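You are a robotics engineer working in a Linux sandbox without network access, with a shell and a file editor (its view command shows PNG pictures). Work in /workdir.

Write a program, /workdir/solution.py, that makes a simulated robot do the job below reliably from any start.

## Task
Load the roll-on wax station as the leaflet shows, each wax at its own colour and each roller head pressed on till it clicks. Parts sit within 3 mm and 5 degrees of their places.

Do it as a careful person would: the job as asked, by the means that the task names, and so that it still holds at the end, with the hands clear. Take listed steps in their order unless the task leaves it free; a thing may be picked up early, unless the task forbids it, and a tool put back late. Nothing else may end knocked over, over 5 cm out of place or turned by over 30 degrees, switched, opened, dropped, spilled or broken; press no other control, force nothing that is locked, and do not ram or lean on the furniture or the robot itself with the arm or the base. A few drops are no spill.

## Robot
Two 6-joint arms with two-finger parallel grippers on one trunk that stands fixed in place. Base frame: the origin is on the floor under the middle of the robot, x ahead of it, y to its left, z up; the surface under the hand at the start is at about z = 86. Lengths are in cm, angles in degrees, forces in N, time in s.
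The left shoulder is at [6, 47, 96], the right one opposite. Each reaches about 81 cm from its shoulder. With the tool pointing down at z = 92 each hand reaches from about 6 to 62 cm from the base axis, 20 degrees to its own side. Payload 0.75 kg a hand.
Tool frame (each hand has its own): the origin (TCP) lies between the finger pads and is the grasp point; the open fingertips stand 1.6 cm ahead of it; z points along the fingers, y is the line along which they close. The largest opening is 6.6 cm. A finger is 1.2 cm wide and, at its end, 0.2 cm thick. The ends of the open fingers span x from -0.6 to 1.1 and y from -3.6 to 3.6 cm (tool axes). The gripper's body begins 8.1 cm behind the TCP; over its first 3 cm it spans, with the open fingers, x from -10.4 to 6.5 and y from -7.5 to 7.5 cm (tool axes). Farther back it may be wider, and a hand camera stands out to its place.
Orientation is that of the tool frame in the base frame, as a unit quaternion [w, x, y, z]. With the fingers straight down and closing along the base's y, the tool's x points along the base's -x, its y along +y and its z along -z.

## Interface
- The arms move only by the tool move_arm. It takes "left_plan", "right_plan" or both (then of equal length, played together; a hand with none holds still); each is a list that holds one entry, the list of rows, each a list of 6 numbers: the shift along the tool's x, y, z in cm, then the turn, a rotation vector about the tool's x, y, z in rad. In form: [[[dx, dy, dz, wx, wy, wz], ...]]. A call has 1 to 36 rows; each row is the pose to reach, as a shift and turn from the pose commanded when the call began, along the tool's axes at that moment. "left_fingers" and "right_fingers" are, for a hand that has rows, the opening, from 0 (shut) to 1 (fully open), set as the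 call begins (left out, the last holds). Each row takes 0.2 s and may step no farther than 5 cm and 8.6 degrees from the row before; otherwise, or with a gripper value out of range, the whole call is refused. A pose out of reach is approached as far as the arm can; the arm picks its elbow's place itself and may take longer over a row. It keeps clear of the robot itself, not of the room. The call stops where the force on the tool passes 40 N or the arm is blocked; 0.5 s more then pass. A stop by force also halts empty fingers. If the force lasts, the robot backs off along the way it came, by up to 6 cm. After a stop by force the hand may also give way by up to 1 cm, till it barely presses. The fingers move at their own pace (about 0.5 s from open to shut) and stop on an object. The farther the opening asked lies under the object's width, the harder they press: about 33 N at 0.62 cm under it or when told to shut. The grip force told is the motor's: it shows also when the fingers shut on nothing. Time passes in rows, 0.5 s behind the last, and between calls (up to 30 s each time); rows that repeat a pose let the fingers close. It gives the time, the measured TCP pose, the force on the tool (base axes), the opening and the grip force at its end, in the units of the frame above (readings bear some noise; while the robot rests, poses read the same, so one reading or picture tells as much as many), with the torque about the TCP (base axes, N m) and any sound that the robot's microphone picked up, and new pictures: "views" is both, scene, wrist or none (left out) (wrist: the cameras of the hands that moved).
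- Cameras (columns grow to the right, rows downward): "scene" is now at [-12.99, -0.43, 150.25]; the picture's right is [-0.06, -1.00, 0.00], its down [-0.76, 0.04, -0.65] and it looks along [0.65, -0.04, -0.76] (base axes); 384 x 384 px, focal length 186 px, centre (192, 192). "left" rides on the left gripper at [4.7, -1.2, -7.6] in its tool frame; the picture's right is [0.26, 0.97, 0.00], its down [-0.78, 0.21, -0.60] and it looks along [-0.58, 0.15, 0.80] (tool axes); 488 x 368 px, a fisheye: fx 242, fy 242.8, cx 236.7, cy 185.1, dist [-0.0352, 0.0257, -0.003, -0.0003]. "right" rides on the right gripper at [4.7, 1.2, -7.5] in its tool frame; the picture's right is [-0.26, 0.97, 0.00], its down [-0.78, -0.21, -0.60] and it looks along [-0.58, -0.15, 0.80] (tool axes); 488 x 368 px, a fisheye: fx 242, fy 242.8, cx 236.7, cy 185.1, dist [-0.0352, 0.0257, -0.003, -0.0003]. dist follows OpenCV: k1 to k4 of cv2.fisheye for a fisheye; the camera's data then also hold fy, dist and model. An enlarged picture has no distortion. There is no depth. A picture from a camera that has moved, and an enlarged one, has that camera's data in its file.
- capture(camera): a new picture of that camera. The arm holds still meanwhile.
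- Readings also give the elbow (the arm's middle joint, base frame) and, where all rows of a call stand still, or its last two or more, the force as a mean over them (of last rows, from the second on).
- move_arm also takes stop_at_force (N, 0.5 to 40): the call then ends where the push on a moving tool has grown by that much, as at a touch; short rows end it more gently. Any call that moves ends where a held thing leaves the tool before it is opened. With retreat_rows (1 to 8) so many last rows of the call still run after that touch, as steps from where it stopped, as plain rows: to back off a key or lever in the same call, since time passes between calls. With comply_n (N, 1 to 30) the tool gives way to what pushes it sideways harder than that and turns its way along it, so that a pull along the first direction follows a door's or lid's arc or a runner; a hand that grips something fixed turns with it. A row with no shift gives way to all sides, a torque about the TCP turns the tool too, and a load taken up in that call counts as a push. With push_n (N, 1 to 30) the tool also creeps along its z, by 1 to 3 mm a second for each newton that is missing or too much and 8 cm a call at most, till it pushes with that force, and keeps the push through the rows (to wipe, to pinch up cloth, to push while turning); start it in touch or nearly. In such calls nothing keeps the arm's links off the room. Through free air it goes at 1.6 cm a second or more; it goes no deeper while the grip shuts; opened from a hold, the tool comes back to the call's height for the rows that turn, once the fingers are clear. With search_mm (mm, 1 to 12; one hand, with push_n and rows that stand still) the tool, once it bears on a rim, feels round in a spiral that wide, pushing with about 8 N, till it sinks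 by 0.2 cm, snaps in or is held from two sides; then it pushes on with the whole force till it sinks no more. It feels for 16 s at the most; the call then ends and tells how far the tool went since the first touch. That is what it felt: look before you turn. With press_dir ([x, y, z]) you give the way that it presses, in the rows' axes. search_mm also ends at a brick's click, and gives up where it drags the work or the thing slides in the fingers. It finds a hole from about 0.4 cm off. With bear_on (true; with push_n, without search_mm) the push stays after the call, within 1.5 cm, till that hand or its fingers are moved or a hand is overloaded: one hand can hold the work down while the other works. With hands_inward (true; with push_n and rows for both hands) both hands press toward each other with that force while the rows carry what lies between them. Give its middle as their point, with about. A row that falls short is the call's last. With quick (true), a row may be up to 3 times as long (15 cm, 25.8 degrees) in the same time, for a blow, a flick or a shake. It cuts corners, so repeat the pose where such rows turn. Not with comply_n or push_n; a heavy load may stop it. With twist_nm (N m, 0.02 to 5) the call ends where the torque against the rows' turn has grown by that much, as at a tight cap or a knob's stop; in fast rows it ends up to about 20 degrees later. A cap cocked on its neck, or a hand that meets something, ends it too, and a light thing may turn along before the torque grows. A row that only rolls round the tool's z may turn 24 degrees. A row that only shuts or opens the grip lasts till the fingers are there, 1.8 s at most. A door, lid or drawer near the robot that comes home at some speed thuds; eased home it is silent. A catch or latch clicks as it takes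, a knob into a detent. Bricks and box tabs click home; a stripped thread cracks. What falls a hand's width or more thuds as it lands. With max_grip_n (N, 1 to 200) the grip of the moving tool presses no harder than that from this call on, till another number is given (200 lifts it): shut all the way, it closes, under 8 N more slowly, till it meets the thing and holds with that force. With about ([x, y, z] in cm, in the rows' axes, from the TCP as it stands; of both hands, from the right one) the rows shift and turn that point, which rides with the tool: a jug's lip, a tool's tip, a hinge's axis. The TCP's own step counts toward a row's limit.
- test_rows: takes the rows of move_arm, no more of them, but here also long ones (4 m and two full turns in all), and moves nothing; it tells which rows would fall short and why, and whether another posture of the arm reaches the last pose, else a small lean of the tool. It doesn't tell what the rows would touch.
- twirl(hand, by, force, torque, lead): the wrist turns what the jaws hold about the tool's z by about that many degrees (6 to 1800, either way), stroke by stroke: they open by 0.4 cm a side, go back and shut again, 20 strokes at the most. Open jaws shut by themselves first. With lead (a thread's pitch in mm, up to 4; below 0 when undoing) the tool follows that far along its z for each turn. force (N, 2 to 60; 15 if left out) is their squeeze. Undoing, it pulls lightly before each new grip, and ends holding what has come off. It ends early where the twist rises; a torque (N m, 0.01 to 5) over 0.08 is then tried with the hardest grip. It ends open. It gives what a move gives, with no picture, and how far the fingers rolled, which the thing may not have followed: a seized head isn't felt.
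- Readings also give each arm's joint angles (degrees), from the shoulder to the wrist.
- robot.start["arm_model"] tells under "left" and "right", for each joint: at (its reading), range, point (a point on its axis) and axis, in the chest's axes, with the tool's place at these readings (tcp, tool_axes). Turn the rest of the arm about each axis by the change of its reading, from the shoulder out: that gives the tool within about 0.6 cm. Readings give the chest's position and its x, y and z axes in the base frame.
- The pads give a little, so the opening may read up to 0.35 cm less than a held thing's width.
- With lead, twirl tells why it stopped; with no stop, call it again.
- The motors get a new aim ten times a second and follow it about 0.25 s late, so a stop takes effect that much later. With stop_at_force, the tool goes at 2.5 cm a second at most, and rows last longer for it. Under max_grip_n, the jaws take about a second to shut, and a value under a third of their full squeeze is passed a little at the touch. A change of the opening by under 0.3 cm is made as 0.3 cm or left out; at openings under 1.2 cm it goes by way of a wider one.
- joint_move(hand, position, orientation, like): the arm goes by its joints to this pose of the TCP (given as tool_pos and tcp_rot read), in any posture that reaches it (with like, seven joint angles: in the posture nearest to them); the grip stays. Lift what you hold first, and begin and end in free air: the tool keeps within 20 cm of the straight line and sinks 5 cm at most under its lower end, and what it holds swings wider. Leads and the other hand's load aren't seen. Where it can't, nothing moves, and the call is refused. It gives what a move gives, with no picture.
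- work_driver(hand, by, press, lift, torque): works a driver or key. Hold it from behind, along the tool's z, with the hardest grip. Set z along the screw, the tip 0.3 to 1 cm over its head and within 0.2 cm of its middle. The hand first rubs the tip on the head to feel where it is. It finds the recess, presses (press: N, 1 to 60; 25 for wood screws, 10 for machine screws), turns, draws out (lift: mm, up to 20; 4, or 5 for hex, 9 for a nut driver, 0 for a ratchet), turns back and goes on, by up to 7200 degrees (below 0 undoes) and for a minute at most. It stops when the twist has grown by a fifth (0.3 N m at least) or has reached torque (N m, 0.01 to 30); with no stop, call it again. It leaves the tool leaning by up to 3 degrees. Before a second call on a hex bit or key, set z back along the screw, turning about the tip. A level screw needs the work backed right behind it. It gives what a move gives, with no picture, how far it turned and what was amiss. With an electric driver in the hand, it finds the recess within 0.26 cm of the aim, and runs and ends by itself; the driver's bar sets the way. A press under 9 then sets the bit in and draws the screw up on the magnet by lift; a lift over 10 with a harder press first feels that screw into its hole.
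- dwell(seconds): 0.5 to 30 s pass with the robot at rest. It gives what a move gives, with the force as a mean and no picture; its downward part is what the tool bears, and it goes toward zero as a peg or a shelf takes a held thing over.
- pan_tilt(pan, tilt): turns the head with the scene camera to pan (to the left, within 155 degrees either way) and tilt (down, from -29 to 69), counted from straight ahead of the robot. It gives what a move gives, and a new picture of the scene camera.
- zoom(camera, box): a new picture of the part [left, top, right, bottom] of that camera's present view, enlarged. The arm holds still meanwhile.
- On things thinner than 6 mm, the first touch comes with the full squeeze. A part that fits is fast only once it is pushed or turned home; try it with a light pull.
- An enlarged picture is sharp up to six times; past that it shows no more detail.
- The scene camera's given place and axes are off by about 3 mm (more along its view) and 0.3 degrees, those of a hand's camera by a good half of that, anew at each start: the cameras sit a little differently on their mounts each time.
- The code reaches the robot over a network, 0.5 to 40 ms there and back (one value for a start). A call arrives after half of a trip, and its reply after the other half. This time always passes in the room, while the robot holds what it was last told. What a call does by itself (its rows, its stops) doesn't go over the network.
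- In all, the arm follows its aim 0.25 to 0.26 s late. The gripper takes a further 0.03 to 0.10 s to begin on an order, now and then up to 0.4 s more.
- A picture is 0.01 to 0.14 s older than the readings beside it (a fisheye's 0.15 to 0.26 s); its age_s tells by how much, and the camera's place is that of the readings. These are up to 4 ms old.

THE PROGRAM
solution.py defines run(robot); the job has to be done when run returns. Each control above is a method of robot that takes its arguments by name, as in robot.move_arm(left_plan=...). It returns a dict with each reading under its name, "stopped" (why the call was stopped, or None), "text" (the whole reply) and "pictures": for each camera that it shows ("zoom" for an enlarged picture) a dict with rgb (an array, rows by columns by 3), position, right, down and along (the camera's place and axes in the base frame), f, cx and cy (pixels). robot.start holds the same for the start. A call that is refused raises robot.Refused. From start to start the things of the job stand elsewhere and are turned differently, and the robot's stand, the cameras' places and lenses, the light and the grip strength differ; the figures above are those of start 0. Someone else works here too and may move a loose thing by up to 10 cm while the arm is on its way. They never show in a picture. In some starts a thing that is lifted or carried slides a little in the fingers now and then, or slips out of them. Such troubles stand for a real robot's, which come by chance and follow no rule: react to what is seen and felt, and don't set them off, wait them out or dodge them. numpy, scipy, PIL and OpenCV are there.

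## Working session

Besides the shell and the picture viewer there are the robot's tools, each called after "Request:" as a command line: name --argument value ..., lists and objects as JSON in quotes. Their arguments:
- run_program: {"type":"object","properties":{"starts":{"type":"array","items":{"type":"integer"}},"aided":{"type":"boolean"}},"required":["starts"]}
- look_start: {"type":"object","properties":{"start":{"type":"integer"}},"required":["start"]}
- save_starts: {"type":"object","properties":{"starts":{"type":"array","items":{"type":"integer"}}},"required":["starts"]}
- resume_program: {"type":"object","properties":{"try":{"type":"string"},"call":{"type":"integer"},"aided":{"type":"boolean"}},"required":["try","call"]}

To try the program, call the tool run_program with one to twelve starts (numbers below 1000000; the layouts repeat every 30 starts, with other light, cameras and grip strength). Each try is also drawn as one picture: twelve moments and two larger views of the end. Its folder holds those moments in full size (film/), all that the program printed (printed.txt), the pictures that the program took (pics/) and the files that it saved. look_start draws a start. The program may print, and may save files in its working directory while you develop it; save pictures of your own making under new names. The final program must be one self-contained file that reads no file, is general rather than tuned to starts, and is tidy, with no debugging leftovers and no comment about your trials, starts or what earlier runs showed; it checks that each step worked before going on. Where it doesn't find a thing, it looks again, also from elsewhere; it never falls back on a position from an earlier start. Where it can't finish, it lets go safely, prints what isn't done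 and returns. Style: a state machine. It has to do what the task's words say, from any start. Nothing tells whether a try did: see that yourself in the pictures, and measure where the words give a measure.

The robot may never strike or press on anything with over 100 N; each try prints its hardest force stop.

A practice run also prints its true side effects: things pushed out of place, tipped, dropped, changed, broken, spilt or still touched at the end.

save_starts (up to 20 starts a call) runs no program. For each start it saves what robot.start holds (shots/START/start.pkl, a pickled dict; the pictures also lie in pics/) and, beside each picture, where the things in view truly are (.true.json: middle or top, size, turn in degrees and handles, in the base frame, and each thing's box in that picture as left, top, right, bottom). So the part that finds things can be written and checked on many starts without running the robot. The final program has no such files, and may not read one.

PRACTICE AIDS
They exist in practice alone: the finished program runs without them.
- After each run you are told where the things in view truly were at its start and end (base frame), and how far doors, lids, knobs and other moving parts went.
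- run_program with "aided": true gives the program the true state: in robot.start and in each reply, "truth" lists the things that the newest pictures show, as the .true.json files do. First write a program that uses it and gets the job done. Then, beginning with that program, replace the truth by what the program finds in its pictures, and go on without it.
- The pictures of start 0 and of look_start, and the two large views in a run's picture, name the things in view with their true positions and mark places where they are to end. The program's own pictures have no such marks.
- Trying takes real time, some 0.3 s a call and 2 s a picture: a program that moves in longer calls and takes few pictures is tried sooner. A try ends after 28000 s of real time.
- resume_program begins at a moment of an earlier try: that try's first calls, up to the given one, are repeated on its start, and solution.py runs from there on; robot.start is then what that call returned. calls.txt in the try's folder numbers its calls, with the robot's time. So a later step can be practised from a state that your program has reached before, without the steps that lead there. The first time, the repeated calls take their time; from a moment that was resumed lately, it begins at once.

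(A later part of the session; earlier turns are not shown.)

```bash
cd /workdir/dev; cat h_job.py
```

```text
# ---------------------------------------------------------------- the job

MOST_MOVES, MOST_TROUBLES, MOST_SEARCHES = 70, 25, 2
PRESS_LIMITS = (32, 35, 35)     # N, as read, for each attempt


class State(Enum):
    SEARCH = auto()     # find what is missing
    CHECK = auto()      # see that all is where it was
    PLAN = auto()       # choose the next move
    PICK = auto()       # grip the part
    SET_DOWN = auto()   # stand it on a free spot, to be taken anew
    ENTER = auto()      # bring it into the mouth of its seat
    LOWER = auto()      # let it down into the seat
    PRESS = auto()      # press a head home
    RELEASE = auto()    # let go, and see how it sits
    RECOVER = auto()    # get clear after a trouble
    FINISH = auto()     # take the hands away and report
    DONE = auto()


class Job:
    def __init__(self, robot):
        self.robot, self.scene = robot, Scene(robot)
        self.move = self.bay = None
        self.moves = self.troubles = self.searches = 0
        self.moved_aside = []

    def run(self):
        handlers = {State.SEARCH: self.search, State.CHECK: self.check, State.PLAN: self.plan, State.PICK: self.pick,
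                    State.SET_DOWN: self.set_down, State.ENTER: self.enter, State.LOWER: self.lower,
                    State.PRESS: self.press, State.RELEASE: self.release, State.RECOVER: self.recover,
                    State.FINISH: self.finish}
        state = State.SEARCH
        while state is not State.DONE:
            try:
                state = handlers[state]()
            except (Trouble, self.robot.Refused) as trouble:
                print(f"{state.name}: {trouble}")
                self.troubles += 1
                state = State.RECOVER if self.troubles < MOST_TROUBLES + 3 else State.FINISH

    # ---- deciding

    def search(self):
        self.searches += 1
        self.scene.search()
        return State.PLAN

    def check(self):
        return State.PLAN if self.scene.check() else State.SEARCH

    def plan(self):
        scene = self.scene
        if scene.dock.located and scene.tray.located:
            scene.adopt_seated()
            if self.move and self.move.arm.load:
                self.move = Planner(scene, self.move.part).aside(scene.dock.middle)
                return State.SET_DOWN if self.move else State.FINISH
            if not any(map(scene.next_kind, range(3))) or self.moves >= MOST_MOVES or self.troubles >= MOST_TROUBLES:
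                return State.FINISH
            due = ORDER[min(map(len, scene.stacks)) - 1]
            complete = not any(part.kind == due or part.last_seen is not None for part in scene.missing)
            if (complete or self.searches >= MOST_SEARCHES) and self.choose_move(due):
                self.moves += 1
                return State.PICK
        return State.SEARCH if self.searches < MOST_SEARCHES else State.FINISH

    def choose_move(self, kind):
        """Fills the bays from the far side of the left arm, which keeps its hand clear of the finished ones."""
        scene = self.scene
        bays = sorted((bay for bay in range(3) if scene.next_kind(bay) == kind), key=lambda bay: scene.seat(bay)[1, 3])
        wanted = []
        for self.bay in bays:
            seat = scene.seat(self.bay)
            squatters = [part for part in scene.loose if part.raised and np.linalg.norm((part.middle - seat[:3, 3])[:2]) < 4]
            for part in squatters or sorted(scene.loose, key=lambda part: -part.middle[1]):
                if scene.suits(part, self.bay):
                    wanted.append(part)
                    self.move = Planner(scene, part).to_seat(seat, MOUTH[kind] - SEAT[kind] + 2)
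                else:
                    self.move = Planner(scene, part).aside(seat[:3, 3]) if squatters else None
                if self.move:
                    return True
        return any(self.make_room(part) for part in wanted)

    def make_room(self, part):
        """Chooses a move that takes a neighbour away from a part that no grip can get at."""
        distances = {other: np.linalg.norm(other.middle - part.middle) for other in self.scene.loose if other is not part}
        for neighbour in sorted(distances, key=distances.get):
            if distances[neighbour] < 15 and self.moved_aside.count(neighbour) < 2:
                self.move = Planner(self.scene, neighbour).aside(part.middle)
                if self.move:
                    self.moved_aside.append(neighbour)
                    return True
        return False

    # ---- taking and setting down

    def approach(self, target, opening=None):
        """Brings the hand over the target, and sees that nothing has been moved meanwhile."""
        self.move.arm.travel(self.scene.room(), target, opening)
        if not self.scene.check():
            raise Trouble("something has been moved")

    def pick(self):
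        scene, (_, arm, part, grip, _, final) = self.scene, self.move
        scene.park([other for other in scene.arms if other is not arm])
        if not arm.sightings:
            scene.look_down(arm, part.middle)
        above = shift(z=part.corners[:, 2].max() + 1.6 - apply(part.world @ grip.take, PAD)[2])
        self.approach(above @ part.world @ grip.take, grip.opening)
        for doubt in (1.0, 0.6, 0.4):
            if not shown(scene.look(arm, part.corners, [part], doubt)[part], 0.5):
                scene.lose(part)
                raise Trouble(f"the {part.name} isn't where it was")
            off = (arm.tool.T - above @ part.world @ grip.take)[:3, 3]
            if np.linalg.norm(off[:2]) < 0.8 and off[2] < 3.0:
                break
            arm.descend(above @ part.world @ grip.take, rest=1)
        target = part.world @ grip.take
        arm.descend(target)
        for _ in range(3):
            if gap(arm.tool.T, target)[0] > 0.2:
                arm.go(target, 1.0)
        arm.set_fingers(0.0, 5)
        if abs(arm.opening - grip.width + 0.1) > 0.45:
            scene.lose(part)
            raise Trouble(f"missed the {part.name}")
        arm.take(part)
        if not final:
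            return State.SET_DOWN
        return self.onward() if self.entered() else State.ENTER

    def set_down(self):
        scene, (_, arm, part, grip, goal, _) = self.scene, self.move
        held = goal @ grip.put @ inv(grip.take)
        held[2, 3] += apply(goal, part.bulk)[:, 2].min() - apply(held, part.bulk)[:, 2].min()
        self.approach(arm.tool_for(shift(z=1.5) @ held))
        for doubt in (1.0, 0.4):
            scene.look(arm, np.r_[part.corners, apply(held, part.bulk)], [], doubt)
            far = part.world[2, 3] - held[2, 3] > 5
            arm.descend(arm.tool_for(shift(z=1.2) @ held), rest=1)
            if not far:
                break
        arm.touch_down(arm.tool_for(held), 1.5)
        self.let_go(shift(*(part.world - held)[:2, 3]) @ goal)
        return State.CHECK

    def let_go(self, landed):
        """Eases off, opens the fingers, lifts the hand, and sees where the part has come to rest."""
        scene, arm, part = self.scene, self.move.arm, self.move.part
        arm.go(shift(z=0.03) @ arm.tool.T, free=False)
        arm.set_fingers(self.move.grip.opening, 4)
        part.parent, part.T, arm.load = None, landed, None
        arm.rise(max(1.0, part.corners[:, 2].max() + 2.2 - apply(arm.tool.T, PAD)[2]))
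        if belied(scene.look(arm, part.corners, [part], 0.6)[part], 0.5) and not part.clicked:
            scene.lose(part)
        scene.adopt_seated()
        self.searches = 0

    # ---- assembling

    def over_seat(self, heights, above=0.0):
        """The pose of the part on the axis of its seat."""
        T = shift(z=above) @ self.scene.seat(self.bay, heights)
        return T if T[:3, 0] @ self.move.goal[:3, 0] > 0 else T @ HALF_TURN

    def off_seat(self, heights):
        return (self.move.part.world - self.over_seat(heights))[:3, 3]

    def entered(self):
        off = self.off_seat(MOUTH)
        return off[2] < -0.2 and np.linalg.norm(off[:2]) < 0.5 and self.move.part.upright

    def onward(self):
        return State.PRESS if self.move.part.kind == "head" else State.LOWER

    def look_at_seat(self, doubt):
        _, arm, part, *_ = self.move
        stack, near = self.scene.stacks[self.bay], box((-3, 3), (-2, 2), (-1, 3))
        points = np.r_[apply(self.over_seat(MOUTH, -3), near)[1::2], apply(part.world, near)]
        tally = self.scene.look(arm, points, [stack[0], stack[:3][-1]], doubt)
        if belied(tally[part], 0.5):
            raise Trouble(f"the {part.name} has shifted in the fingers")
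        if belied(tally[stack[0]]) or belied(tally[stack[-1]], 0.3):
            raise Trouble(f"the seat of the {part.name} isn't where it was")

    def enter(self):
        arm, part = self.move.arm, self.move.part
        if np.linalg.norm(self.off_seat(MOUTH)[:2]) > 0.5:
            self.approach(arm.tool_for(self.over_seat(FIRST_TOUCH, 1.5)))
            self.look_at_seat(1.0)
        for attempt in range(8):
            arm.descend(arm.tool_for(self.over_seat(MOUTH if attempt else FIRST_TOUCH, 0.6)), 0.9, rest=1)
            self.look_at_seat(0.4)
            for _ in range(5):
                arm.go(arm.tool_for(self.over_seat(MOUTH, 0.3)), 0.4)
                if np.abs(self.off_seat(MOUTH)[:2]).max() < 0.04:
                    break
            arm.go(arm.tool_for(self.over_seat(MOUTH, -0.45)), 0.3, free=False)
            for _ in range(3):
                if not self.entered():
                    arm.steer(arm.tool_for(self.over_seat(MOUTH)))
            if self.entered():
                return self.onward()
        raise Trouble(f"the {part.name} doesn't go in")

    def lower(self):
        arm, part = self.move.arm, self.move.part
        for above in (4.0, 1.0):
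            if self.off_seat(SEAT)[2] > above + 1:
                arm.go(arm.tool_for(self.over_seat(SEAT, above)), 1.2, free=False)
        if not arm.touch_down(arm.tool_for(self.over_seat(SEAT)), 0.9):
            raise Trouble(f"the {part.name} finds no seat")
        return State.RELEASE

    def press(self):
        """Builds up the push in small steps that keep the head on the refill's axis, till it has clicked home."""
        arm, part = self.move.arm, self.move.part
        for limit in PRESS_LIMITS:
            for _ in range(22):
                height = self.off_seat(SEAT)[2]
                if arm.force[2] > limit or height < -0.8 or part.clicked and height < 0.03 and arm.force[2] > 22:
                    break
                arm.steer(arm.tool_for(self.over_seat(SEAT)))
            if part.clicked:
                return State.RELEASE
            arm.go(arm.tool_for(self.over_seat(SEAT, self.off_seat(SEAT)[2] + 0.05)), free=False)
            self.look_at_seat(0.4)
            if not self.entered():
                raise Trouble(f"the {part.name} has slipped off its refill")
        part.clicked = abs(self.off_seat(SEAT)[2]) < 0.2
        if not part.clicked:
            raise Trouble(f"the {part.name} doesn't click home")
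        return State.RELEASE

    def release(self):
        self.let_go(self.over_seat(SEAT))
        return State.CHECK

    # ---- troubles, and the end

    def recover(self):
        scene, self.searches = self.scene, 0
        if self.move is None:
            return State.SEARCH
        _, arm, part, grip, _, final = self.move
        arm.set_fingers(None, 2)
        if arm.load and part.clicked:
            return State.RELEASE
        if arm.load and arm.opening < 0.6:
            scene.lose(part)
            arm.load = None
        if arm.load:
            arm.rise(3.0 + (max(0.0, -self.off_seat(FIRST_TOUCH)[2]) if final and self.entered() else 0.0))
        else:
            if arm.opening > 0.6:
                arm.set_fingers(max(grip.opening, arm.opening + 0.6), 4)
            arm.rise(4.0)
        scene.park(scene.arms)
        return State.CHECK

    def finish(self):
        scene = self.scene
        for arm in scene.arms:
            if arm.load:
                with suppress(Trouble, self.robot.Refused):
                    arm.touch_down(arm.tool.T, arm.lowest - TABLE)
                with suppress(Trouble, self.robot.Refused):
                    arm.set_fingers(arm.opening + 1.2, 4)
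                    scene.lose(arm.load)
                arm.load = None
            with suppress(Trouble, self.robot.Refused):
                scene.park([arm])
        undone = [f"{colour} {kind}" for colour, stack in zip(COLOURS, scene.stacks) for kind in ORDER[len(stack) - 1:]]
        print("Not done: " + ", ".join(undone) if undone else "The wax station is loaded.")
        return State.DONE


def run(robot):
    Job(robot).run()
```

```bash
cd /workdir/dev; cat a_geom.py b_parts.py c_vision.py
```

```text
from collections import namedtuple
from contextlib import suppress
from enum import Enum, auto
from itertools import product

import cv2
import numpy as np
from scipy.spatial import ConvexHull
from scipy.spatial.transform import Rotation

# ---------------------------------------------------------------- geometry (cm, degrees)

UP = np.array([0.0, 0.0, 1.0])


def rot(axis, degrees):
    return Rotation.from_euler(axis, degrees, degrees=True).as_matrix()


def pose(R=np.eye(3), p=(0, 0, 0)):
    T = np.eye(4)
    T[:3, :3], T[:3, 3] = R, p
    return T


def shift(x=0.0, y=0.0, z=0.0):
    return pose(p=(x, y, z))


def tool_down(position, heading, tilt):
    """A tool pose with the fingers down, tilted toward the heading."""
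    return pose(rot("z", heading) @ rot("y", 180 - tilt), position)


def inv(T):
    return pose(T[:3, :3].T, -T[:3, :3].T @ T[:3, 3])


def apply(T, points):
    return np.asarray(points) @ T[:3, :3].T + T[:3, 3]


def to_vector(T):
    """Shift (cm) and turn (rad) of a pose."""
    return np.r_[T[:3, 3], Rotation.from_matrix(T[:3, :3]).as_rotvec()]


def from_vector(v):
    return pose(Rotation.from_rotvec(v[3:]).as_matrix(), v[:3])


def gap(A, B):
    """Distance (cm) and angle (degrees) between two poses."""
    v = to_vector(inv(A) @ B)
    return np.linalg.norm(v[:3]), np.degrees(np.linalg.norm(v[3:]))


def unit(v):
    return v / np.maximum(np.linalg.norm(v, axis=-1, keepdims=True), 1e-9)


def spread(x, y, z, rx, ry, rz):
    """Standard deviations of a pose, given in cm and degrees."""
    return np.r_[x, y, z, np.radians([rx, ry, rz])]


def ramp(value, low, high):
    return np.clip((value - low) / (high - low), 0.0, 1.0)


class Hull:
    """A convex solid. To an eye outside, it hides what lies behind it, as if it were larger by margin."""

    def __init__(self, corners, margin=-0.03):
        self.corners, self.margin = np.array(corners, float), margin
        self.planes = np.unique(ConvexHull(self.corners).equations.round(5), axis=0)
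        self.centre = (self.corners.min(0) + self.corners.max(0)) / 2
        self.radius = np.linalg.norm(self.corners - self.centre, axis=1).max()

    def distance(self, points):
        """Distance to the farthest face plane; below zero inside."""
        return (points @ self.planes[:, :3].T + self.planes[:, 3]).max(-1)

    def hides(self, eye, points):
        hidden = np.zeros(len(points), bool)
        rays = points - eye
        near = np.linalg.norm(np.cross(unit(rays), self.centre - eye), axis=1) < self.radius + 0.5
        if near.any():
            start = self.planes[:, :3] @ eye + self.planes[:, 3] - self.margin
            slope = rays[near] @ self.planes[:, :3].T
            slope[np.abs(slope) < 1e-9] = 1e-9
            cut = -start / slope
            enter = np.where(slope < 0, cut, 0.0).max(1)
            leave = np.where(slope > 0, cut, 1.0).min(1)
            hidden[near] = (enter < leave) & (start.max() > 0)
        return hidden

    def edges(self, eye):
        """Points, tangents and outward directions along its outline, which is darker than the rest."""
        rays = unit(self.corners - eye)
        ahead = unit(self.centre - eye)
        across = unit(np.cross(ahead, [0.0, 1.0, 0.0]))
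        flat = rays @ np.c_[across, np.cross(ahead, across)] / (rays @ ahead)[:, None]
        loop = self.corners[ConvexHull(flat).vertices]
        groups = []
        for a, b in zip(loop, np.roll(loop, 1, 0)):
            points = np.linspace(a, b, int(np.linalg.norm(b - a) / 0.08) + 2)[1:-1]
            points = points[points[:, 2] > -1.5]
            groups.append((points, np.tile(unit(b - a), (len(points), 1)), unit(points - self.centre), "dark"))
        return groups


def box(xs, ys, zs):
    return [(x, y, z) for x in xs for y in ys for z in zs]


def outline(a, b, r, step):
    """Points and outward normals along a rounded rectangle of half sizes a, b."""
    points, normals = [], []
    arcs = max(2, int(round(1.57 * r / step)))
    for k, (sx, sy) in enumerate([(1, 1), (-1, 1), (-1, -1), (1, -1)]):
        corner = np.array([sx * (a - r), sy * (b - r)])
        for turn in (k + (np.arange(arcs) + 0.5) / arcs) * np.pi / 2:
            normal = np.array([np.cos(turn), np.sin(turn)])
            points.append(corner + r * normal)
            normals.append(normal)
        normal = np.array([np.cos((k + 1) * np.pi / 2), np.sin((k + 1) * np.pi / 2)])
        length = 2 * ((a, b)[k % 2] - r)
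        count = int(round(length / step))
        for along in (np.arange(count) + 0.5) / max(count, 1) * length:
            points.append(corner + r * normal + along * np.array([-normal[1], normal[0]]))
            normals.append(normal)
    return np.array(points), np.array(normals)


class Prism:
    """A rounded box along its own z. Its edges are named by the cue that falls off across them.

    rim: the cue of its outline; top: the cue round its top face, where that is seen.
    A prism without height is a print or the mouth of a hole, and has only its top edge.
    """

    def __init__(self, size, r, zs, rim=None, top=None, at=np.eye(4), step=0.3, opaque=True):
        self.half, self.r, self.zs = np.array(size) / 2, r, zs
        self.rim, self.top, self.at, self.step, self.opaque = rim, top, at, step, opaque
        self.ring, self.normals = outline(*self.half, r, step)
        self.hull = None
        if zs[1] > zs[0]:
            turns = np.radians([0, 22.5, 45, 67.5, 90])
            quarter = self.half - r + r * np.c_[np.cos(turns), np.sin(turns)]
            self.hull = Hull(apply(at, [(sx * x, sy * y, z) for x, y in quarter
                                        for sx in (1, -1) for sy in (1, -1) for z in zs]))

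    def hides(self, eye, points):
        return self.hull.hides(eye, points) if self.hull and self.opaque else np.zeros(len(points), bool)

    def edges(self, eye):
        """Points, tangents, outward directions and cues of the edges that face the eye."""
        eye = apply(inv(self.at), eye)
        side = np.c_[self.normals, np.zeros(len(self.ring))]
        side_seen = ((eye[:2] - self.ring) * self.normals).sum(1) > 0
        tangent = np.cross(UP, side)
        groups = []
        for z, sign in ((self.zs[1], 1), (self.zs[0], -1)):
            points = np.c_[self.ring, np.full(len(self.ring), z)]
            cap_seen = (eye[2] - z) * sign > 0
            if sign > 0 and cap_seen and self.top:
                groups.append((points, tangent, side, self.top))
            elif self.rim:
                on = side_seen != cap_seen
                groups.append((points[on], tangent[on], side[on] + sign * UP, self.rim))
        if self.rim:
            count = max(2, int((self.zs[1] - self.zs[0]) / self.step))
            heights = self.zs[0] + (np.arange(count) + 0.5) / count * (self.zs[1] - self.zs[0])
            for signs in np.array([(1, 1), (-1, 1), (-1, -1), (1, -1)]):
                corner = signs * (self.half - self.r)
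                toward = eye[:2] - corner
                opening = np.arccos(min(1.0, self.r / np.linalg.norm(toward)))
                for turn in np.arctan2(toward[1], toward[0]) + np.array([opening, -opening]):
                    normal = np.array([np.cos(turn), np.sin(turn)])
                    if (normal * signs >= 0).all():
                        points = np.c_[np.tile(corner + self.r * normal, (count, 1)), heights]
                        groups.append((points, np.tile(UP, (count, 1)), np.tile([*normal, 0], (count, 1)), self.rim))
        R = self.at[:3, :3]
        return [(apply(self.at, p), t @ R.T, o @ R.T, cue) for p, t, o, cue in groups if len(p)]


# ---------------------------------------------------------------- shapes
# A part's frame: origin in the middle of its underside, x along its width, z up.

COLOURS = ("honey", "rose", "azulene")
ROLLER_WIDTH = {"honey": 4.0, "rose": 2.4, "azulene": 1.2}
BAY_PITCH, BAY_Y = 8.0, 1.0
TABLE, TRAY_FLOOR = 86.0, 86.4
SIZES = {"dock": (25.5, 10.7, 3.4), "tray": (41.0, 20.5, 0.9), "heater": (6.5, 3.7, 9.8),
         "refill": (5.0, 2.2, 11.2), "head": (5.0, 2.2, 2.8), "cover": (5.6, 2.8, 2.6)}


def dock_shape(_):
    shape = [Prism((25.5, 10.7), 1.6, (0, 3.4), rim="any", step=0.5)]
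    for k, colour in enumerate(COLOURS):
        x = (k - 1) * BAY_PITCH
        shape.append(Prism((6.66, 3.88), 0.9, (3.4, 3.4), top="hole", at=shift(x, BAY_Y)))
        shape.append(Prism((5.8, 2.0), 0.02, (3.4, 3.4), top=colour + " label", at=shift(x, -3.1)))
    return shape


def tray_shape(_):
    return [Prism((41.0, 20.5), 1.5, (0, 0.8), rim="dark", step=0.8, opaque=False)]


def prints(size, corner, depth, height, cue):
    """The same print on the front and the back of a part."""
    return [Prism(size, corner, (depth / 2, depth / 2), top=cue, at=pose(rot("x", angle), (0, 0, height)), step=0.4)
            for angle in (90, -90)]


def heater_shape(_):
    return [Prism((6.5, 3.7), 0.83, (0, 9.8), rim="any", top="white"),
            Prism((5.1, 2.3), 0.45, (9.8, 9.8), top="hole"), *prints((0.96, 3.23), 0.12, 3.71, 6.93, "hole")]


def refill_shape(colour):
    return [Prism((4.97, 2.18), 0.5, (0, 10.35), rim=colour),
            Prism((4.2, 1.5), 0.32, (10.35, 11.18), rim="white"), *prints((3.0, 5.5), 0.02, 2.19, 4.72, "white")]


def head_shape(colour):
    width = ROLLER_WIDTH[colour]
    across = rot("y", 90)
    ears = [Prism((1.8, 1.6), 0.2, (x - 0.15, x + 0.15), rim=colour, at=pose(across, (0, 0, 1.9)), step=0.2)
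            for x in (-width / 2 - 0.21, width / 2 + 0.21)]
    roller = Prism((1.18, 1.18), 0.589, (-width / 2, width / 2), rim="white", at=pose(across, (0, 0, 2.12)), step=0.2)
    return [Prism((4.98, 2.17), 0.5, (0, 1.57), rim=colour, step=0.2), roller] + ears


def cover_shape(_):
    return [Prism((5.62, 2.82), 0.67, (0, 2.55), rim="faint", top="clear", step=0.2, opaque=False)]


SHAPES = {"dock": dock_shape, "tray": tray_shape, "heater": heater_shape,
          "refill": refill_shape, "head": head_shape, "cover": cover_shape}
PAD = np.array([0.4, 0.0, 1.1])       # where the fingers touch, in the tool's frame


def finger_corners(side, opening, whole=True):
    """A finger in the tool's frame, from sections (z, span in x, span in y beyond the opening)."""
    sections = [(1.52, (-0.1, 0.87), (-0.03, 0.15)), (-3.7, (-1.89, 1.92), (0.45, 2.4))]
    if whole:
        sections += [(-5.2, (-2.7, 2.9), (0.5, 2.6)), (-7.6, (-2.0, 2.0), (0.5, 2.6))]
    return [(x, side * (opening / 2 + y), z) for z, xs, ys in sections for x in xs for y in ys]


def housing_corners(camera_y):
    """The gripper's rail, its two camera housings and its motor, in the tool's frame."""
    return [box((-2.0, 2.2), (-7.5, 7.5), (-9.9, -7.4)),
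            box((2.0, 6.5), (camera_y - 1.0, camera_y + 1.0), (-9.2, -6.9)),
            [(x, y, z) for x, z in ((-10.4, -9.6), (-3.5, -12.5), (-11.8, -12.6), (-4.0, -14.6)) for y in (-2.6, 2.6)],
            box((-4.0, 3.0), (-3.5, 3.5), (-23.0, -9.0))]


# ---------------------------------------------------------------- fitting models to pictures

HUES = {"honey": (46, 15, 0.17), "rose": (327, 25, 0.05), "azulene": (206, 22, 0.15)}   # hue, range, least saturation
TINTS = {"honey label": (0.5, 0.5, -1), "rose label": (0.7, -1, 0.3), "azulene label": (-1, 0, 1)}
BRIGHTER_BY = {"white": 30, "clear": 20, "hole": -30, "dark": -50, "any": 30, "faint": 20}
PALE = ("white", "clear", "any", "faint")               # edges that may be lost in glare


class Frame:
    """A pose, relative to a parent frame, with the shape that sits there."""

    def __init__(self, T, shape=(), parent=None, name=""):
        self.T, self.shape, self.parent, self.name = T, shape, parent, name

    @property
    def world(self):
        return self.T if self.parent is None else self.parent.world @ self.T

    def rides_on(self, other):
        return self is other or (self.parent is not None and self.parent.rides_on(other))

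    def attach(self, parent):
        world = self.world
        self.parent, self.T = parent, world if parent is None else inv(parent.world) @ world

    def hides(self, eye, points):
        back = inv(self.world)
        eye, points = apply(back, eye), apply(back, points)
        hidden = np.zeros(len(points), bool)
        for solid in self.shape:
            hidden |= solid.hides(eye, points)
        return hidden


class View:
    """A picture, the frames of its camera and of the robot's parts in the way, and the cue maps drawn from it."""

    def __init__(self, picture, camera, in_the_way=()):
        self.camera, self.in_the_way = camera, in_the_way
        self.rgb = cv2.GaussianBlur(picture["rgb"].astype(np.float32), (0, 0), 0.8)
        self.size = np.array(self.rgb.shape[1::-1])
        self.f = np.array([picture["f"], picture.get("fy", picture["f"])])
        self.middle = np.array([picture["cx"], picture["cy"]]) - 0.5
        self.dist = picture.get("dist")
        self.maps = {}

    def frozen(self):
        """The view, kept as it is when the arms move on."""
        self.in_the_way = [Frame(frame.world, frame.shape) for frame in self.in_the_way]
        if self.camera.parent:
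            self.camera = Frame(self.camera.world)
        return self

    def project(self, points):
        """Pixels of points that are given in the camera's frame."""
        if self.dist is None:
            return points[..., :2] / np.maximum(points[..., 2:], 0.5) * self.f + self.middle
        radius = np.maximum(np.linalg.norm(points[..., :2], axis=-1, keepdims=True), 1e-9)
        angle = np.minimum(np.arctan2(radius, points[..., 2:]), 1.6)
        bent = angle * (1 + sum(k * angle ** (2 * n + 2) for n, k in enumerate(self.dist)))
        return points[..., :2] / radius * bent * self.f + self.middle

    def pixels(self, points):
        return self.project(apply(inv(self.camera.world), points))

    def inside(self, pixels, border=3):
        ok = ((pixels > border) & (pixels < self.size - 1 - border)).all(-1)
        if self.dist is not None:
            ok &= np.linalg.norm(pixels - self.middle, axis=-1) < 225
        return ok

    def unexplained(self, bodies):
        """A map that is 0 on the bodies, apart from broad ones that others may stand on."""
        mask = np.ones(self.rgb.shape[:2], np.float32)
        for body in bodies:
            for solid in body.shape:
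                rings = [np.c_[solid.ring + 0.3 * solid.normals, np.full(len(solid.ring), z)] for z in solid.zs]
                pixels = self.pixels(apply(body.world @ solid.at, np.concatenate(rings)))
                if solid.half.max() < 10 and self.inside(pixels).any():
                    cv2.fillConvexPoly(mask, cv2.convexHull(pixels.round().astype(np.int32)), 0.0)
        return mask

    def cue(self, name, blur=0):
        """A map that is higher, by about 1, on the inner side of edges of that kind."""
        if (name, blur) not in self.maps:
            self.maps[name, blur] = cv2.GaussianBlur(self.cue(name), (0, 0), blur) if blur else self.draw_cue(name)
        return self.maps[name, blur]

    def draw_cue(self, name):
        if name in HUES:
            hue, saturation, value = np.moveaxis(cv2.cvtColor(self.rgb / 255, cv2.COLOR_RGB2HSV), 2, 0)
            middle, width, least = HUES[name]
            off = np.abs((hue - middle + 180) % 360 - 180)
            vivid = np.sqrt(ramp(saturation * ramp(value, 0.1, 0.35), least, least + 0.3))
            cue = (1 - ramp(off, width, width + 8)) * vivid
        elif name in TINTS:
            cue = self.rgb @ TINTS[name] / 15
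        else:
            cue = self.rgb.min(2) / BRIGHTER_BY[name]
        return cue.astype(np.float32)


def look_up(image, pixels):
    flat = pixels.reshape(-1, pixels.shape[-2], 2).astype(np.float32)
    values = cv2.remap(image, flat, None, cv2.INTER_LINEAR, borderMode=cv2.BORDER_REPLICATE)
    return values.reshape(pixels.shape[:-1] + image.shape[2:])


class Edges:
    """The model edges of some bodies that one view should show; a sketch has a few of them, in the picture or not."""

    def __init__(self, view, bodies, blockers, sketch=False):
        self.view = view
        camera = view.camera.world
        eye = camera[:3, 3]
        rows = [(np.zeros((0, 3)),) * 3 + (np.zeros(0, str), np.zeros(0, int))]
        for k, body in enumerate(bodies):
            T = body.world
            for solid in body.shape:
                for p, t, o, cue in solid.edges(apply(inv(T), eye)):
                    rows.append((apply(T, p), t @ T[:3, :3].T, o @ T[:3, :3].T, np.full(len(p), cue), np.full(len(p), k)))
        points, tangents, outward, cues, owners = (np.concatenate(column) for column in zip(*rows))
        if sketch:
            seen = np.arange(len(points)) % (len(points) // 70 + 1) == 0
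        else:
            seen = view.inside(view.pixels(points)) & ((points - eye) @ camera[:3, 2] > 1.0)
        for blocker in blockers if sketch else [*blockers, *view.in_the_way]:
            test = seen.copy()
            if len(blocker.shape) == 1 and blocker in bodies:
                test &= owners != bodies.index(blocker)
            seen[test] = ~blocker.hides(eye, points[test])
        pixels = view.pixels(points)
        along = unit(view.pixels(points + 0.02 * tangents) - pixels)
        normals = np.c_[-along[:, 1], along[:, 0]]
        normals *= np.sign(((view.pixels(points + 0.02 * outward) - pixels) * normals).sum(1))[:, None]
        self.bodies, self.points, self.cues, self.owners = bodies, points[seen], cues[seen], owners[seen]
        self.pixels, self.normals = pixels[seen], normals[seen]
        self.scale = view.f[0] / np.linalg.norm(self.points - eye, axis=1)

    def __len__(self):
        return len(self.points)

    def jacobian(self, frames):
        """How the pixels move with a small shift and turn of each of the frames."""
        slopes = np.stack([(self.view.pixels(self.points + 0.01 * e) - self.pixels) / 0.01 for e in np.eye(3)], -1)
        blocks = []
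        for frame in frames:
            sign = np.array([body.rides_on(frame) for body in self.bodies], float)[self.owners]
            sign -= self.view.camera.rides_on(frame)
            T = frame.world
            axes, arms = T[:3, :3].T, self.points - T[:3, 3]
            motion = np.concatenate([np.broadcast_to(axes, (len(self), 3, 3)), np.cross(axes, arms[:, None])], 1)
            blocks.append(sign[:, None, None] * slopes @ motion.transpose(0, 2, 1))
        return np.concatenate(blocks, 2)

    def contrast(self, pixels, reach):
        """How well edges at these pixels (..., n, 2) would fit, from what lies reach pixels to their sides."""
        score = np.zeros(pixels.shape[:-1], np.float32)
        for cue in set(self.cues):
            on = self.cues == cue
            image, step = self.view.cue(cue, round(reach / 2, 1)), reach * self.normals[on]
            fall = look_up(image, pixels[..., on, :] - step) - look_up(image, pixels[..., on, :] + step)
            score[..., on] = 0.4 * np.minimum(np.abs(fall), 1) if cue in ("any", "faint") else np.clip(fall, -0.3, 1)
        return score * self.view.inside(pixels, 0)

    def in_glare(self):
        sides = look_up(self.view.rgb, np.array([self.pixels + k * self.normals for k in (-3, 3)]))
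        return (sides.min((0, 2)) > 243) & np.isin(self.cues, PALE)

    def candidates(self, reach):
        """Offsets along the normals at which the picture has a fitting edge, and their worth."""
        offsets = np.arange(-reach - 3, reach + 4.0)
        lines = self.pixels[:, None] + offsets[:, None] * self.normals[:, None]
        aside = 1.2 * np.c_[-self.normals[:, 1], self.normals[:, 0]][:, None]
        colour = sum(look_up(self.view.rgb, lines + k * aside) for k in (-1, 0, 1)) / 3
        slope = np.linalg.norm(colour[:, 2:] - colour[:, :-2], axis=2) / 2
        before, peak, after = slope[:, 1:-3], slope[:, 2:-2], slope[:, 3:-1]
        worth = peak ** 2 / (peak ** 2 + 4.0 ** 2) * (peak > before) * (peak >= after) * self.view.inside(lines[:, 3:-3], 1)
        for cue in set(self.cues):
            on = self.cues == cue
            profile = look_up(self.view.cue(cue), lines[on])
            fall = profile[:, :-6] - profile[:, 6:]
            worth[on] *= 0.5 if cue in ("any", "faint") else 0.03 + ramp(fall, 0.05, 0.6)
        exact = offsets[3:-3] + 0.5 * np.clip((after - before) / np.maximum(2 * peak - before - after, 1e-6), -1, 1)
        best = np.argsort(-worth, axis=1)[:, :4]
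        return np.take_along_axis(exact, best, 1), np.take_along_axis(worth, best, 1)


def scan(views, masks, body, shifts, reach):
    """The mean contrast on a body's edges for each of the shifts, from what lies reach cm to their sides."""
    total, shown = 0.0, 0
    for view, mask in zip(views, masks):
        edges = Edges(view, [body], [body], sketch=True)
        pixels = view.pixels(edges.points + shifts[:, None])
        total += (edges.contrast(pixels, round(reach * edges.scale.mean() + 0.5)) * look_up(mask, pixels)).mean(1)
        shown += view.inside(pixels, 0).mean(1)
    return total / np.maximum(shown, 1)


def sweep(views, bodies, blockers, frame, sigma, reaches=(6, 3), count=1500):
    """Moves a frame to the pose nearby at which the edges meet most contrast. Returns the mean contrast."""
    random, score = np.random.default_rng(0), 0.0
    edges = [e for e in (Edges(view, bodies, blockers) for view in views) if len(e)]
    if not edges:
        return score
    slopes = [e.jacobian([frame]).astype(np.float32) for e in edges]
    trials = np.vstack([np.zeros(6), random.normal(size=(count, 6)) * sigma])
    for reach in [reaches[0]] + list(reaches) + [reaches[-1]]:
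        scores = sum(e.contrast(e.pixels + (J @ trials.T).transpose(2, 0, 1), reach).sum(1) for e, J in zip(edges, slopes))
        scores = scores / sum(map(len, edges))
        order = np.argsort(-scores + 0.002 * ((trials / sigma) ** 2).sum(1))[:count // 30]
        best, score = trials[order], scores[order[0]]
        noise = random.multivariate_normal(np.zeros(6), 0.3 * np.cov(best.T) + np.diag(0.03 * sigma) ** 2, count // 2)
        trials = np.vstack([best, best[(len(best) * random.random(len(noise)) ** 2).astype(int)] + noise])
    frame.T = frame.T @ from_vector(best[0])
    return score


def refine(views, bodies, blockers, priors, reaches=(8, 5, 3)):
    """Fits frames to the edges in the views. priors maps each frame to its expected pose and spread.

    Returns, for each body and view, how many of its edge points were found and how many should show.
    """
    frames = list(priors)
    stiffness = np.concatenate([priors[f][1] for f in frames]) ** -2.0
    for reach in reaches:
        edges = [e for e in (Edges(view, bodies, blockers) for view in views) if len(e)]
        if not edges:
            return {body: np.zeros((len(views), 2)) for body in bodies}
        J = np.concatenate([np.einsum("ni,nij->nj", e.normals, e.jacobian(frames)) for e in edges])
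        offsets, worth = (np.concatenate(column) for column in zip(*[e.candidates(reach + 2) for e in edges]))
        noise = np.concatenate([np.hypot(0.45, 0.025 * e.scale) for e in edges])
        away = np.concatenate([to_vector(inv(priors[f][0]) @ f.T) for f in frames])
        step = np.zeros(len(away))
        for width in reach * np.array([0.6, 0.5, 0.4, 0.3, 0.25, 0.2, 0.2]):
            miss = offsets - (J @ step)[:, None]
            share = worth * np.exp(-0.5 * (miss / np.hypot(width, noise)[:, None]) ** 2)
            share /= share.sum(1, keepdims=True) + 0.15
            weight = share.sum(1) / noise ** 2 / 4
            normal = (J.T * weight) @ J + np.diag(stiffness)
            step += np.linalg.solve(normal, J.T @ ((share * miss).sum(1) / noise ** 2 / 4) - stiffness * (away + step))
        for k, frame in enumerate(frames):
            frame.T = frame.T @ from_vector(step[6 * k:6 * k + 6])
    found = (worth * (np.abs(miss) < 2.2 * noise[:, None])).max(1) > 0.2
    due = found | ~np.concatenate([e.in_glare() for e in edges])
    counts = np.zeros((len(bodies), len(views), 2))
    owners, sources = np.concatenate([(e.owners, np.full(len(e), views.index(e.view))) for e in edges], 1)
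    np.add.at(counts, (owners, sources), np.c_[found, due])
    return dict(zip(bodies, counts))
```

```bash
cd /workdir/dev; cat d_kin.py e_arm.py
```

```text
# ---------------------------------------------------------------- the arm's linkage
# Joint angles: swivel, upper arm from upright, elbow, forearm roll, wrist pitch, tool roll.

UPPER_ARM, FOREARM, WRIST_TO_TCP, UPPER_ARM_BEND = 30.59, 30.0, 19.98, 11.31
LONGEST_SPAN = 58.3
JOINT_LOW = np.array([-110, -70, 20, -110, 18, -168.0])
JOINT_HIGH = np.array([110, 65, 165, 110, 121, 168.0])


def turn(axis, degrees):
    """Turns about y or z, for any array of angles."""
    c, s = np.cos(np.radians(degrees)), np.sin(np.radians(degrees))
    i, j = (2, 0) if axis == "y" else (0, 1)
    R = np.tile(np.eye(3), np.shape(c) + (1, 1))
    R[..., i, i], R[..., i, j], R[..., j, i], R[..., j, j] = c, -s, s, c
    return R


def linkage(shoulder, q):
    """The tool's pose for joint angles (..., 6), and the axis and a point of each joint."""
    q = np.moveaxis(q, -1, 0)
    swivel = turn("z", q[0])
    elbow = shoulder + UPPER_ARM * (swivel @ turn("y", q[1] + UPPER_ARM_BEND))[..., 2]
    forearm = swivel @ turn("y", q[1] + q[2]) @ turn("z", q[3])
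    wrist = elbow + FOREARM * forearm[..., 2]
    T = np.tile(np.eye(4), q.shape[1:] + (1, 1))
    T[..., :3, :3] = forearm @ turn("y", q[4]) @ turn("z", q[5])
    T[..., :3, 3] = wrist + WRIST_TO_TCP * T[..., :3, 2]
    axes = [swivel[..., 2], swivel[..., 1], swivel[..., 1], forearm[..., 2], forearm[..., 1], T[..., :3, 2]]
    return T, axes, [shoulder, shoulder, elbow, wrist, wrist, wrist]


def wrist_offset(shoulder, T):
    return T[..., :3, 3] - WRIST_TO_TCP * T[..., :3, 2] - shoulder


def joints_for(shoulder, T):
    """Joint angles for tool poses (..., 4, 4), with the elbow up and the wrist bent down."""
    def angle(cosine):
        return np.degrees(np.arccos(np.clip(cosine, -1, 1)))

    def bearing(y, x):
        return np.degrees(np.arctan2(y, x))
    reach = wrist_offset(shoulder, T)
    span = np.linalg.norm(reach, axis=-1)
    rise = angle((span ** 2 + UPPER_ARM ** 2 - FOREARM ** 2) / (2 * UPPER_ARM * span))
    q0 = bearing(reach[..., 1], reach[..., 0])
    q1 = angle(reach[..., 2] / span) - rise - UPPER_ARM_BEND
    q2 = angle((span ** 2 - UPPER_ARM ** 2 - FOREARM ** 2) / (2 * UPPER_ARM * FOREARM)) + UPPER_ARM_BEND
    W = np.swapaxes(turn("z", q0) @ turn("y", q1 + q2), -1, -2) @ T[..., :3, :3]
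    return np.stack([q0, q1, q2, bearing(W[..., 1, 2], W[..., 0, 2]), angle(W[..., 2, 2]),
                     bearing(W[..., 2, 1], -W[..., 2, 0])], -1)


def strain(shoulder, T):
    """How awkward tool poses are for the arm; infinite out of its reach."""
    q = joints_for(shoulder, T)
    span = np.linalg.norm(wrist_offset(shoulder, T), axis=-1)
    slack = np.minimum(q - JOINT_LOW, JOINT_HIGH - q).min(-1)
    cost = 2 * ramp(span, 50, LONGEST_SPAN) ** 2 + 2 * ramp(-slack, -20, 0) ** 2 + 0.3 * (q[..., 5] / 150) ** 2
    return np.where((span < LONGEST_SPAN) & (slack > 0), cost, np.inf)


# ---------------------------------------------------------------- the arm

FULL_OPENING = 6.6
FRICTION = np.array([0.12, 0.6, 0.45, 0.2, 0.22, 0.12])     # how far each joint trails its aim
SAG = np.array([0.0, -0.3, -0.15, 0.0, 0.0, 0.0])           # its aim less its reading, apart from that


class Trouble(Exception):
    """A step didn't work out; the table has to be looked over again."""


def camera_pose(picture):
    u, _, v = np.linalg.svd(np.c_[picture["right"], picture["down"], picture["along"]])
    return pose(u @ v, picture["position"])


def eased(steps):
    """Shares of a way that starts and ends gently and takes about that many full steps."""
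    count = int(np.ceil(1.4 * steps + 0.5))
    return (1 - np.cos(np.pi * np.arange(1, count + 1) / count)) / 2


def line(A, B, step=2.5):
    """Poses along the straight way from A to B."""
    distance, angle = gap(A, B)
    return np.array([A @ from_vector(share * to_vector(inv(A) @ B)) for share in eased(max(distance / step, angle / 5))])


def swung(shoulder, A, B, shares=None):
    """Poses on the way from A to B with all joints turning evenly; without shares, one for each row."""
    qa, qb = joints_for(shoulder, np.array([A, B]))
    if shares is None:
        close = swung(shoulder, A, B, np.linspace(0, 1, 21))
        shares = eased(20 * max(max(distance / 2.5, angle / 5.5) for distance, angle in map(gap, close[:-1], close[1:])))
    return linkage(shoulder, qa + shares[:, None] * (qb - qa))[0]


def lifted(shoulder, T, cloud, heights):
    """A tool pose raised by each of the heights. To stay in reach, it leans about the lowest point of the cloud."""
    pivot = np.r_[T[:2, 3], apply(T, cloud[0])[:, 2].min()]
    axis = unit(np.cross(UP, shoulder - pivot))
    leans = np.array([from_vector(np.r_[0, 0, 0, axis * angle]) for angle in np.radians(np.arange(0, 40, 0.5))])
    poses = np.array([shift(z=height) for height in heights])[:, None] @ shift(*pivot) @ leans @ shift(*-pivot) @ T
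    too_far = np.linalg.norm(wrist_offset(shoulder, poses), axis=-1) > LONGEST_SPAN + 0.5
    too_bent = joints_for(shoulder, poses)[..., 4] > JOINT_HIGH[4] + 3
    return poses[np.arange(len(poses)), (too_far | too_bent).argmin(1)]


class Arm:
    """One arm. Its moves are given in true poses; it makes up for friction and for what the joints misread."""

    def __init__(self, robot, side):
        start = robot.start
        self.robot, self.side = robot, side
        self.shoulder = np.array(start["arm_model"][side]["point"][1]) + start["chest position"]
        self.sightings, self.friction, self.load = [], FRICTION.copy(), None
        self.tool = Frame(np.eye(4), name=side)
        self.fingers = [Frame(np.eye(4), parent=self.tool) for _ in range(2)]
        self.links = [Frame(np.eye(4), [Hull(box((-4.5, 4.5), (-4.5, 4.5), (-4, FOREARM + 3)))]) for _ in range(2)]
        self.hold = Frame(shift(*PAD), parent=self.tool)      # what is held rides on this, and may slide with it
        self.lens = start["pictures"][side]
        self.camera = Frame(inv(self.pose_in(start)) @ camera_pose(self.lens), parent=self.tool)
        self.tool.shape = [Hull(corners, 0.5) for corners in housing_corners(self.camera.T[1, 3])]
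        self.note(start)
        self.aim = self.q + SAG

    def pose_in(self, reply):
        w, x, y, z = reply[self.side + "_tcp_rot"]
        return pose(Rotation.from_quat([x, y, z, w]).as_matrix(), reply[self.side + "_tool_pos"])

    def note(self, reply):
        self.reply = reply
        if self.load and any(sound in str(reply.get("heard")) for sound in ("snap", "click")):
            self.load.clicked = self.load.kind == "head"
        self.q = joints_for(self.shoulder, self.pose_in(reply))
        self.opening = reply[self.side + "_grip_width"]
        self.force = np.array(reply[self.side + "_contact_force"])
        self.tool.T, _, joints = linkage(self.shoulder, self.q + self.misreading(self.q))
        for link, near, far in zip(self.links, joints[1:], joints[2:]):
            link.T = pose(Rotation.align_vectors([far - near], [UP])[0].as_matrix(), near)
        for finger, side in zip(self.fingers, (1, -1)):
            finger.shape = [Hull(finger_corners(side, self.opening), 0.12)]

    def misreading(self, q):
        """True less read joint angles near the posture q, from where the cameras found the tool."""
        if not self.sightings:
            return np.zeros(6)
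        postures, errors = (np.array(column) for column in zip(*self.sightings[-60:]))

        def smooth(at):
            weights = 1 / (20.0 ** 2 + ((postures - at)[:, :5] ** 2).sum(1)) ** 2
            return weights @ errors / weights.sum()
        nearness = np.exp(-((postures[-1] - q)[:5] ** 2).sum() ** 2 / 25.0 ** 4)
        return smooth(q) + nearness * (errors[-1] - smooth(postures[-1]))

    def sighted(self):
        """Takes the tool's frame, just fitted to pictures, as its true pose."""
        self.sightings.append((self.q, joints_for(self.shoulder, self.tool.T) - self.q))

    def send(self, aims, opening=None):
        """Plays aims for the joints as rows."""
        options = {} if opening is None else {self.side + "_fingers": min(1.0, opening / FULL_OPENING)}
        for k in range(0, len(aims), 36):
            back = inv(linkage(self.shoulder, self.aim)[0])
            rows = [to_vector(back @ T).tolist() for T in linkage(self.shoulder, np.array(aims[k:k + 36]))[0]]
            self.note(self.robot.move_arm(**{self.side + "_plan": [rows]}, **options))
            self.aim = aims[k:k + 36][-1].copy()
            if self.reply["stopped"]:
                self.aim = self.q + SAG
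                raise Trouble(f"the {self.side} arm stopped: {self.reply['stopped']}")

    def follow(self, poses, opening=None, rest=0, free=True):
        """Moves the tool along poses. In free air, what it misses by tells where the aim really is."""
        aims, ways, last = [], np.zeros(6), self.q
        for true in joints_for(self.shoulder, np.array(poses)):
            q = true - self.misreading(true - self.misreading(true))
            moving = np.abs(q - last) > 0.05
            ways, last = np.where(moving, np.sign(q - last), ways), np.where(moving, q, last)
            aims.append(q + SAG + ways * self.friction)
        self.send(aims + aims[-1:] * rest, opening)
        if free:
            miss = (self.q - q) * np.abs(ways)
            self.aim += 0.7 * miss
            self.friction = np.clip(self.friction - 0.08 * ways * miss, 0.4 * FRICTION, 1.8 * FRICTION)

    def go(self, T, step=2.5, **options):
        self.follow(line(self.tool.T, T, step), **options)

    def steer(self, T, step=0.2):
        """Aims a step below where the tool is, on the vertical through T. In contact, that builds up the push."""
        T = shift(z=self.tool.T[2, 3] - step - T[2, 3]) @ T
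        miss = joints_for(self.shoulder, T) - joints_for(self.shoulder, self.tool.T)
        self.send([self.aim + miss * min(1.0, 1.5 / np.abs(miss).max())])

    def touch_down(self, T, depth):
        """Goes down to T and on, by up to depth, till the load bears on something. Returns whether it does."""
        self.go(shift(z=0.3) @ T, 0.8, free=False)
        unloaded = min(self.force[2], 6.0)
        for _ in range(int(depth / 0.2) + 6):
            if self.force[2] > unloaded + 4.5:
                return True
            if self.tool.T[2, 3] > T[2, 3] - depth:
                self.steer(T)
        return False

    def tool_for(self, T):
        """The tool's pose that brings its load to T."""
        return T @ inv(self.load.world) @ self.tool.T

    def set_fingers(self, opening, rows=3):
        self.send([self.aim] * rows, opening)

    def take(self, part):
        """Counts a part as held; the closing fingers have centred and squared it."""
        relative = inv(self.tool.T) @ part.world
        across = relative[:3, np.abs(relative[1, :3]).argmax()]
        square = Rotation.align_vectors([[0, np.sign(across[1]), 0]], [across])[0].as_matrix()
        self.hold.T = shift(*PAD)
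        part.parent, part.T, self.load = self.hold, pose(square) @ shift(*-PAD) @ relative, part
        part.T[1, 3] = 0.0

    @property
    def lowest(self):
        return apply(self.tool.T, self.cloud()[0])[:, 2].min()

    def cloud(self, opening=0.0):
        """Points on the hand and its load, with the margins that they keep."""
        cloud = hand_cloud(self, max(self.opening, opening))
        return with_load(cloud, self.load, inv(self.tool.T) @ self.load.world) if self.load else cloud

    def travel(self, room, target, opening=None):
        """Goes toward the target, and stops above it where the room gets narrow."""
        poses = room.route(self, self.cloud(opening or 0.0), self.tool.T, target)
        if poses is None:
            raise Trouble(f"no free way for the {self.side} arm")
        self.follow(poses, opening, rest=1)

    def descend(self, target, step=1.2, **options):
        """Lines up above the target, then comes down to it."""
        height = max(0.0, self.tool.T[2, 3] - target[2, 3])
        way = lifted(self.shoulder, target, self.cloud(), height * np.r_[1, 1 - eased(height / step)])
        self.follow([*line(self.tool.T, way[0], 1.0), *way[1:]], **options)

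    def rise(self, height):
        self.follow(lifted(self.shoulder, self.tool.T, self.cloud(), height * eased(height / 1.5)), rest=1)
```

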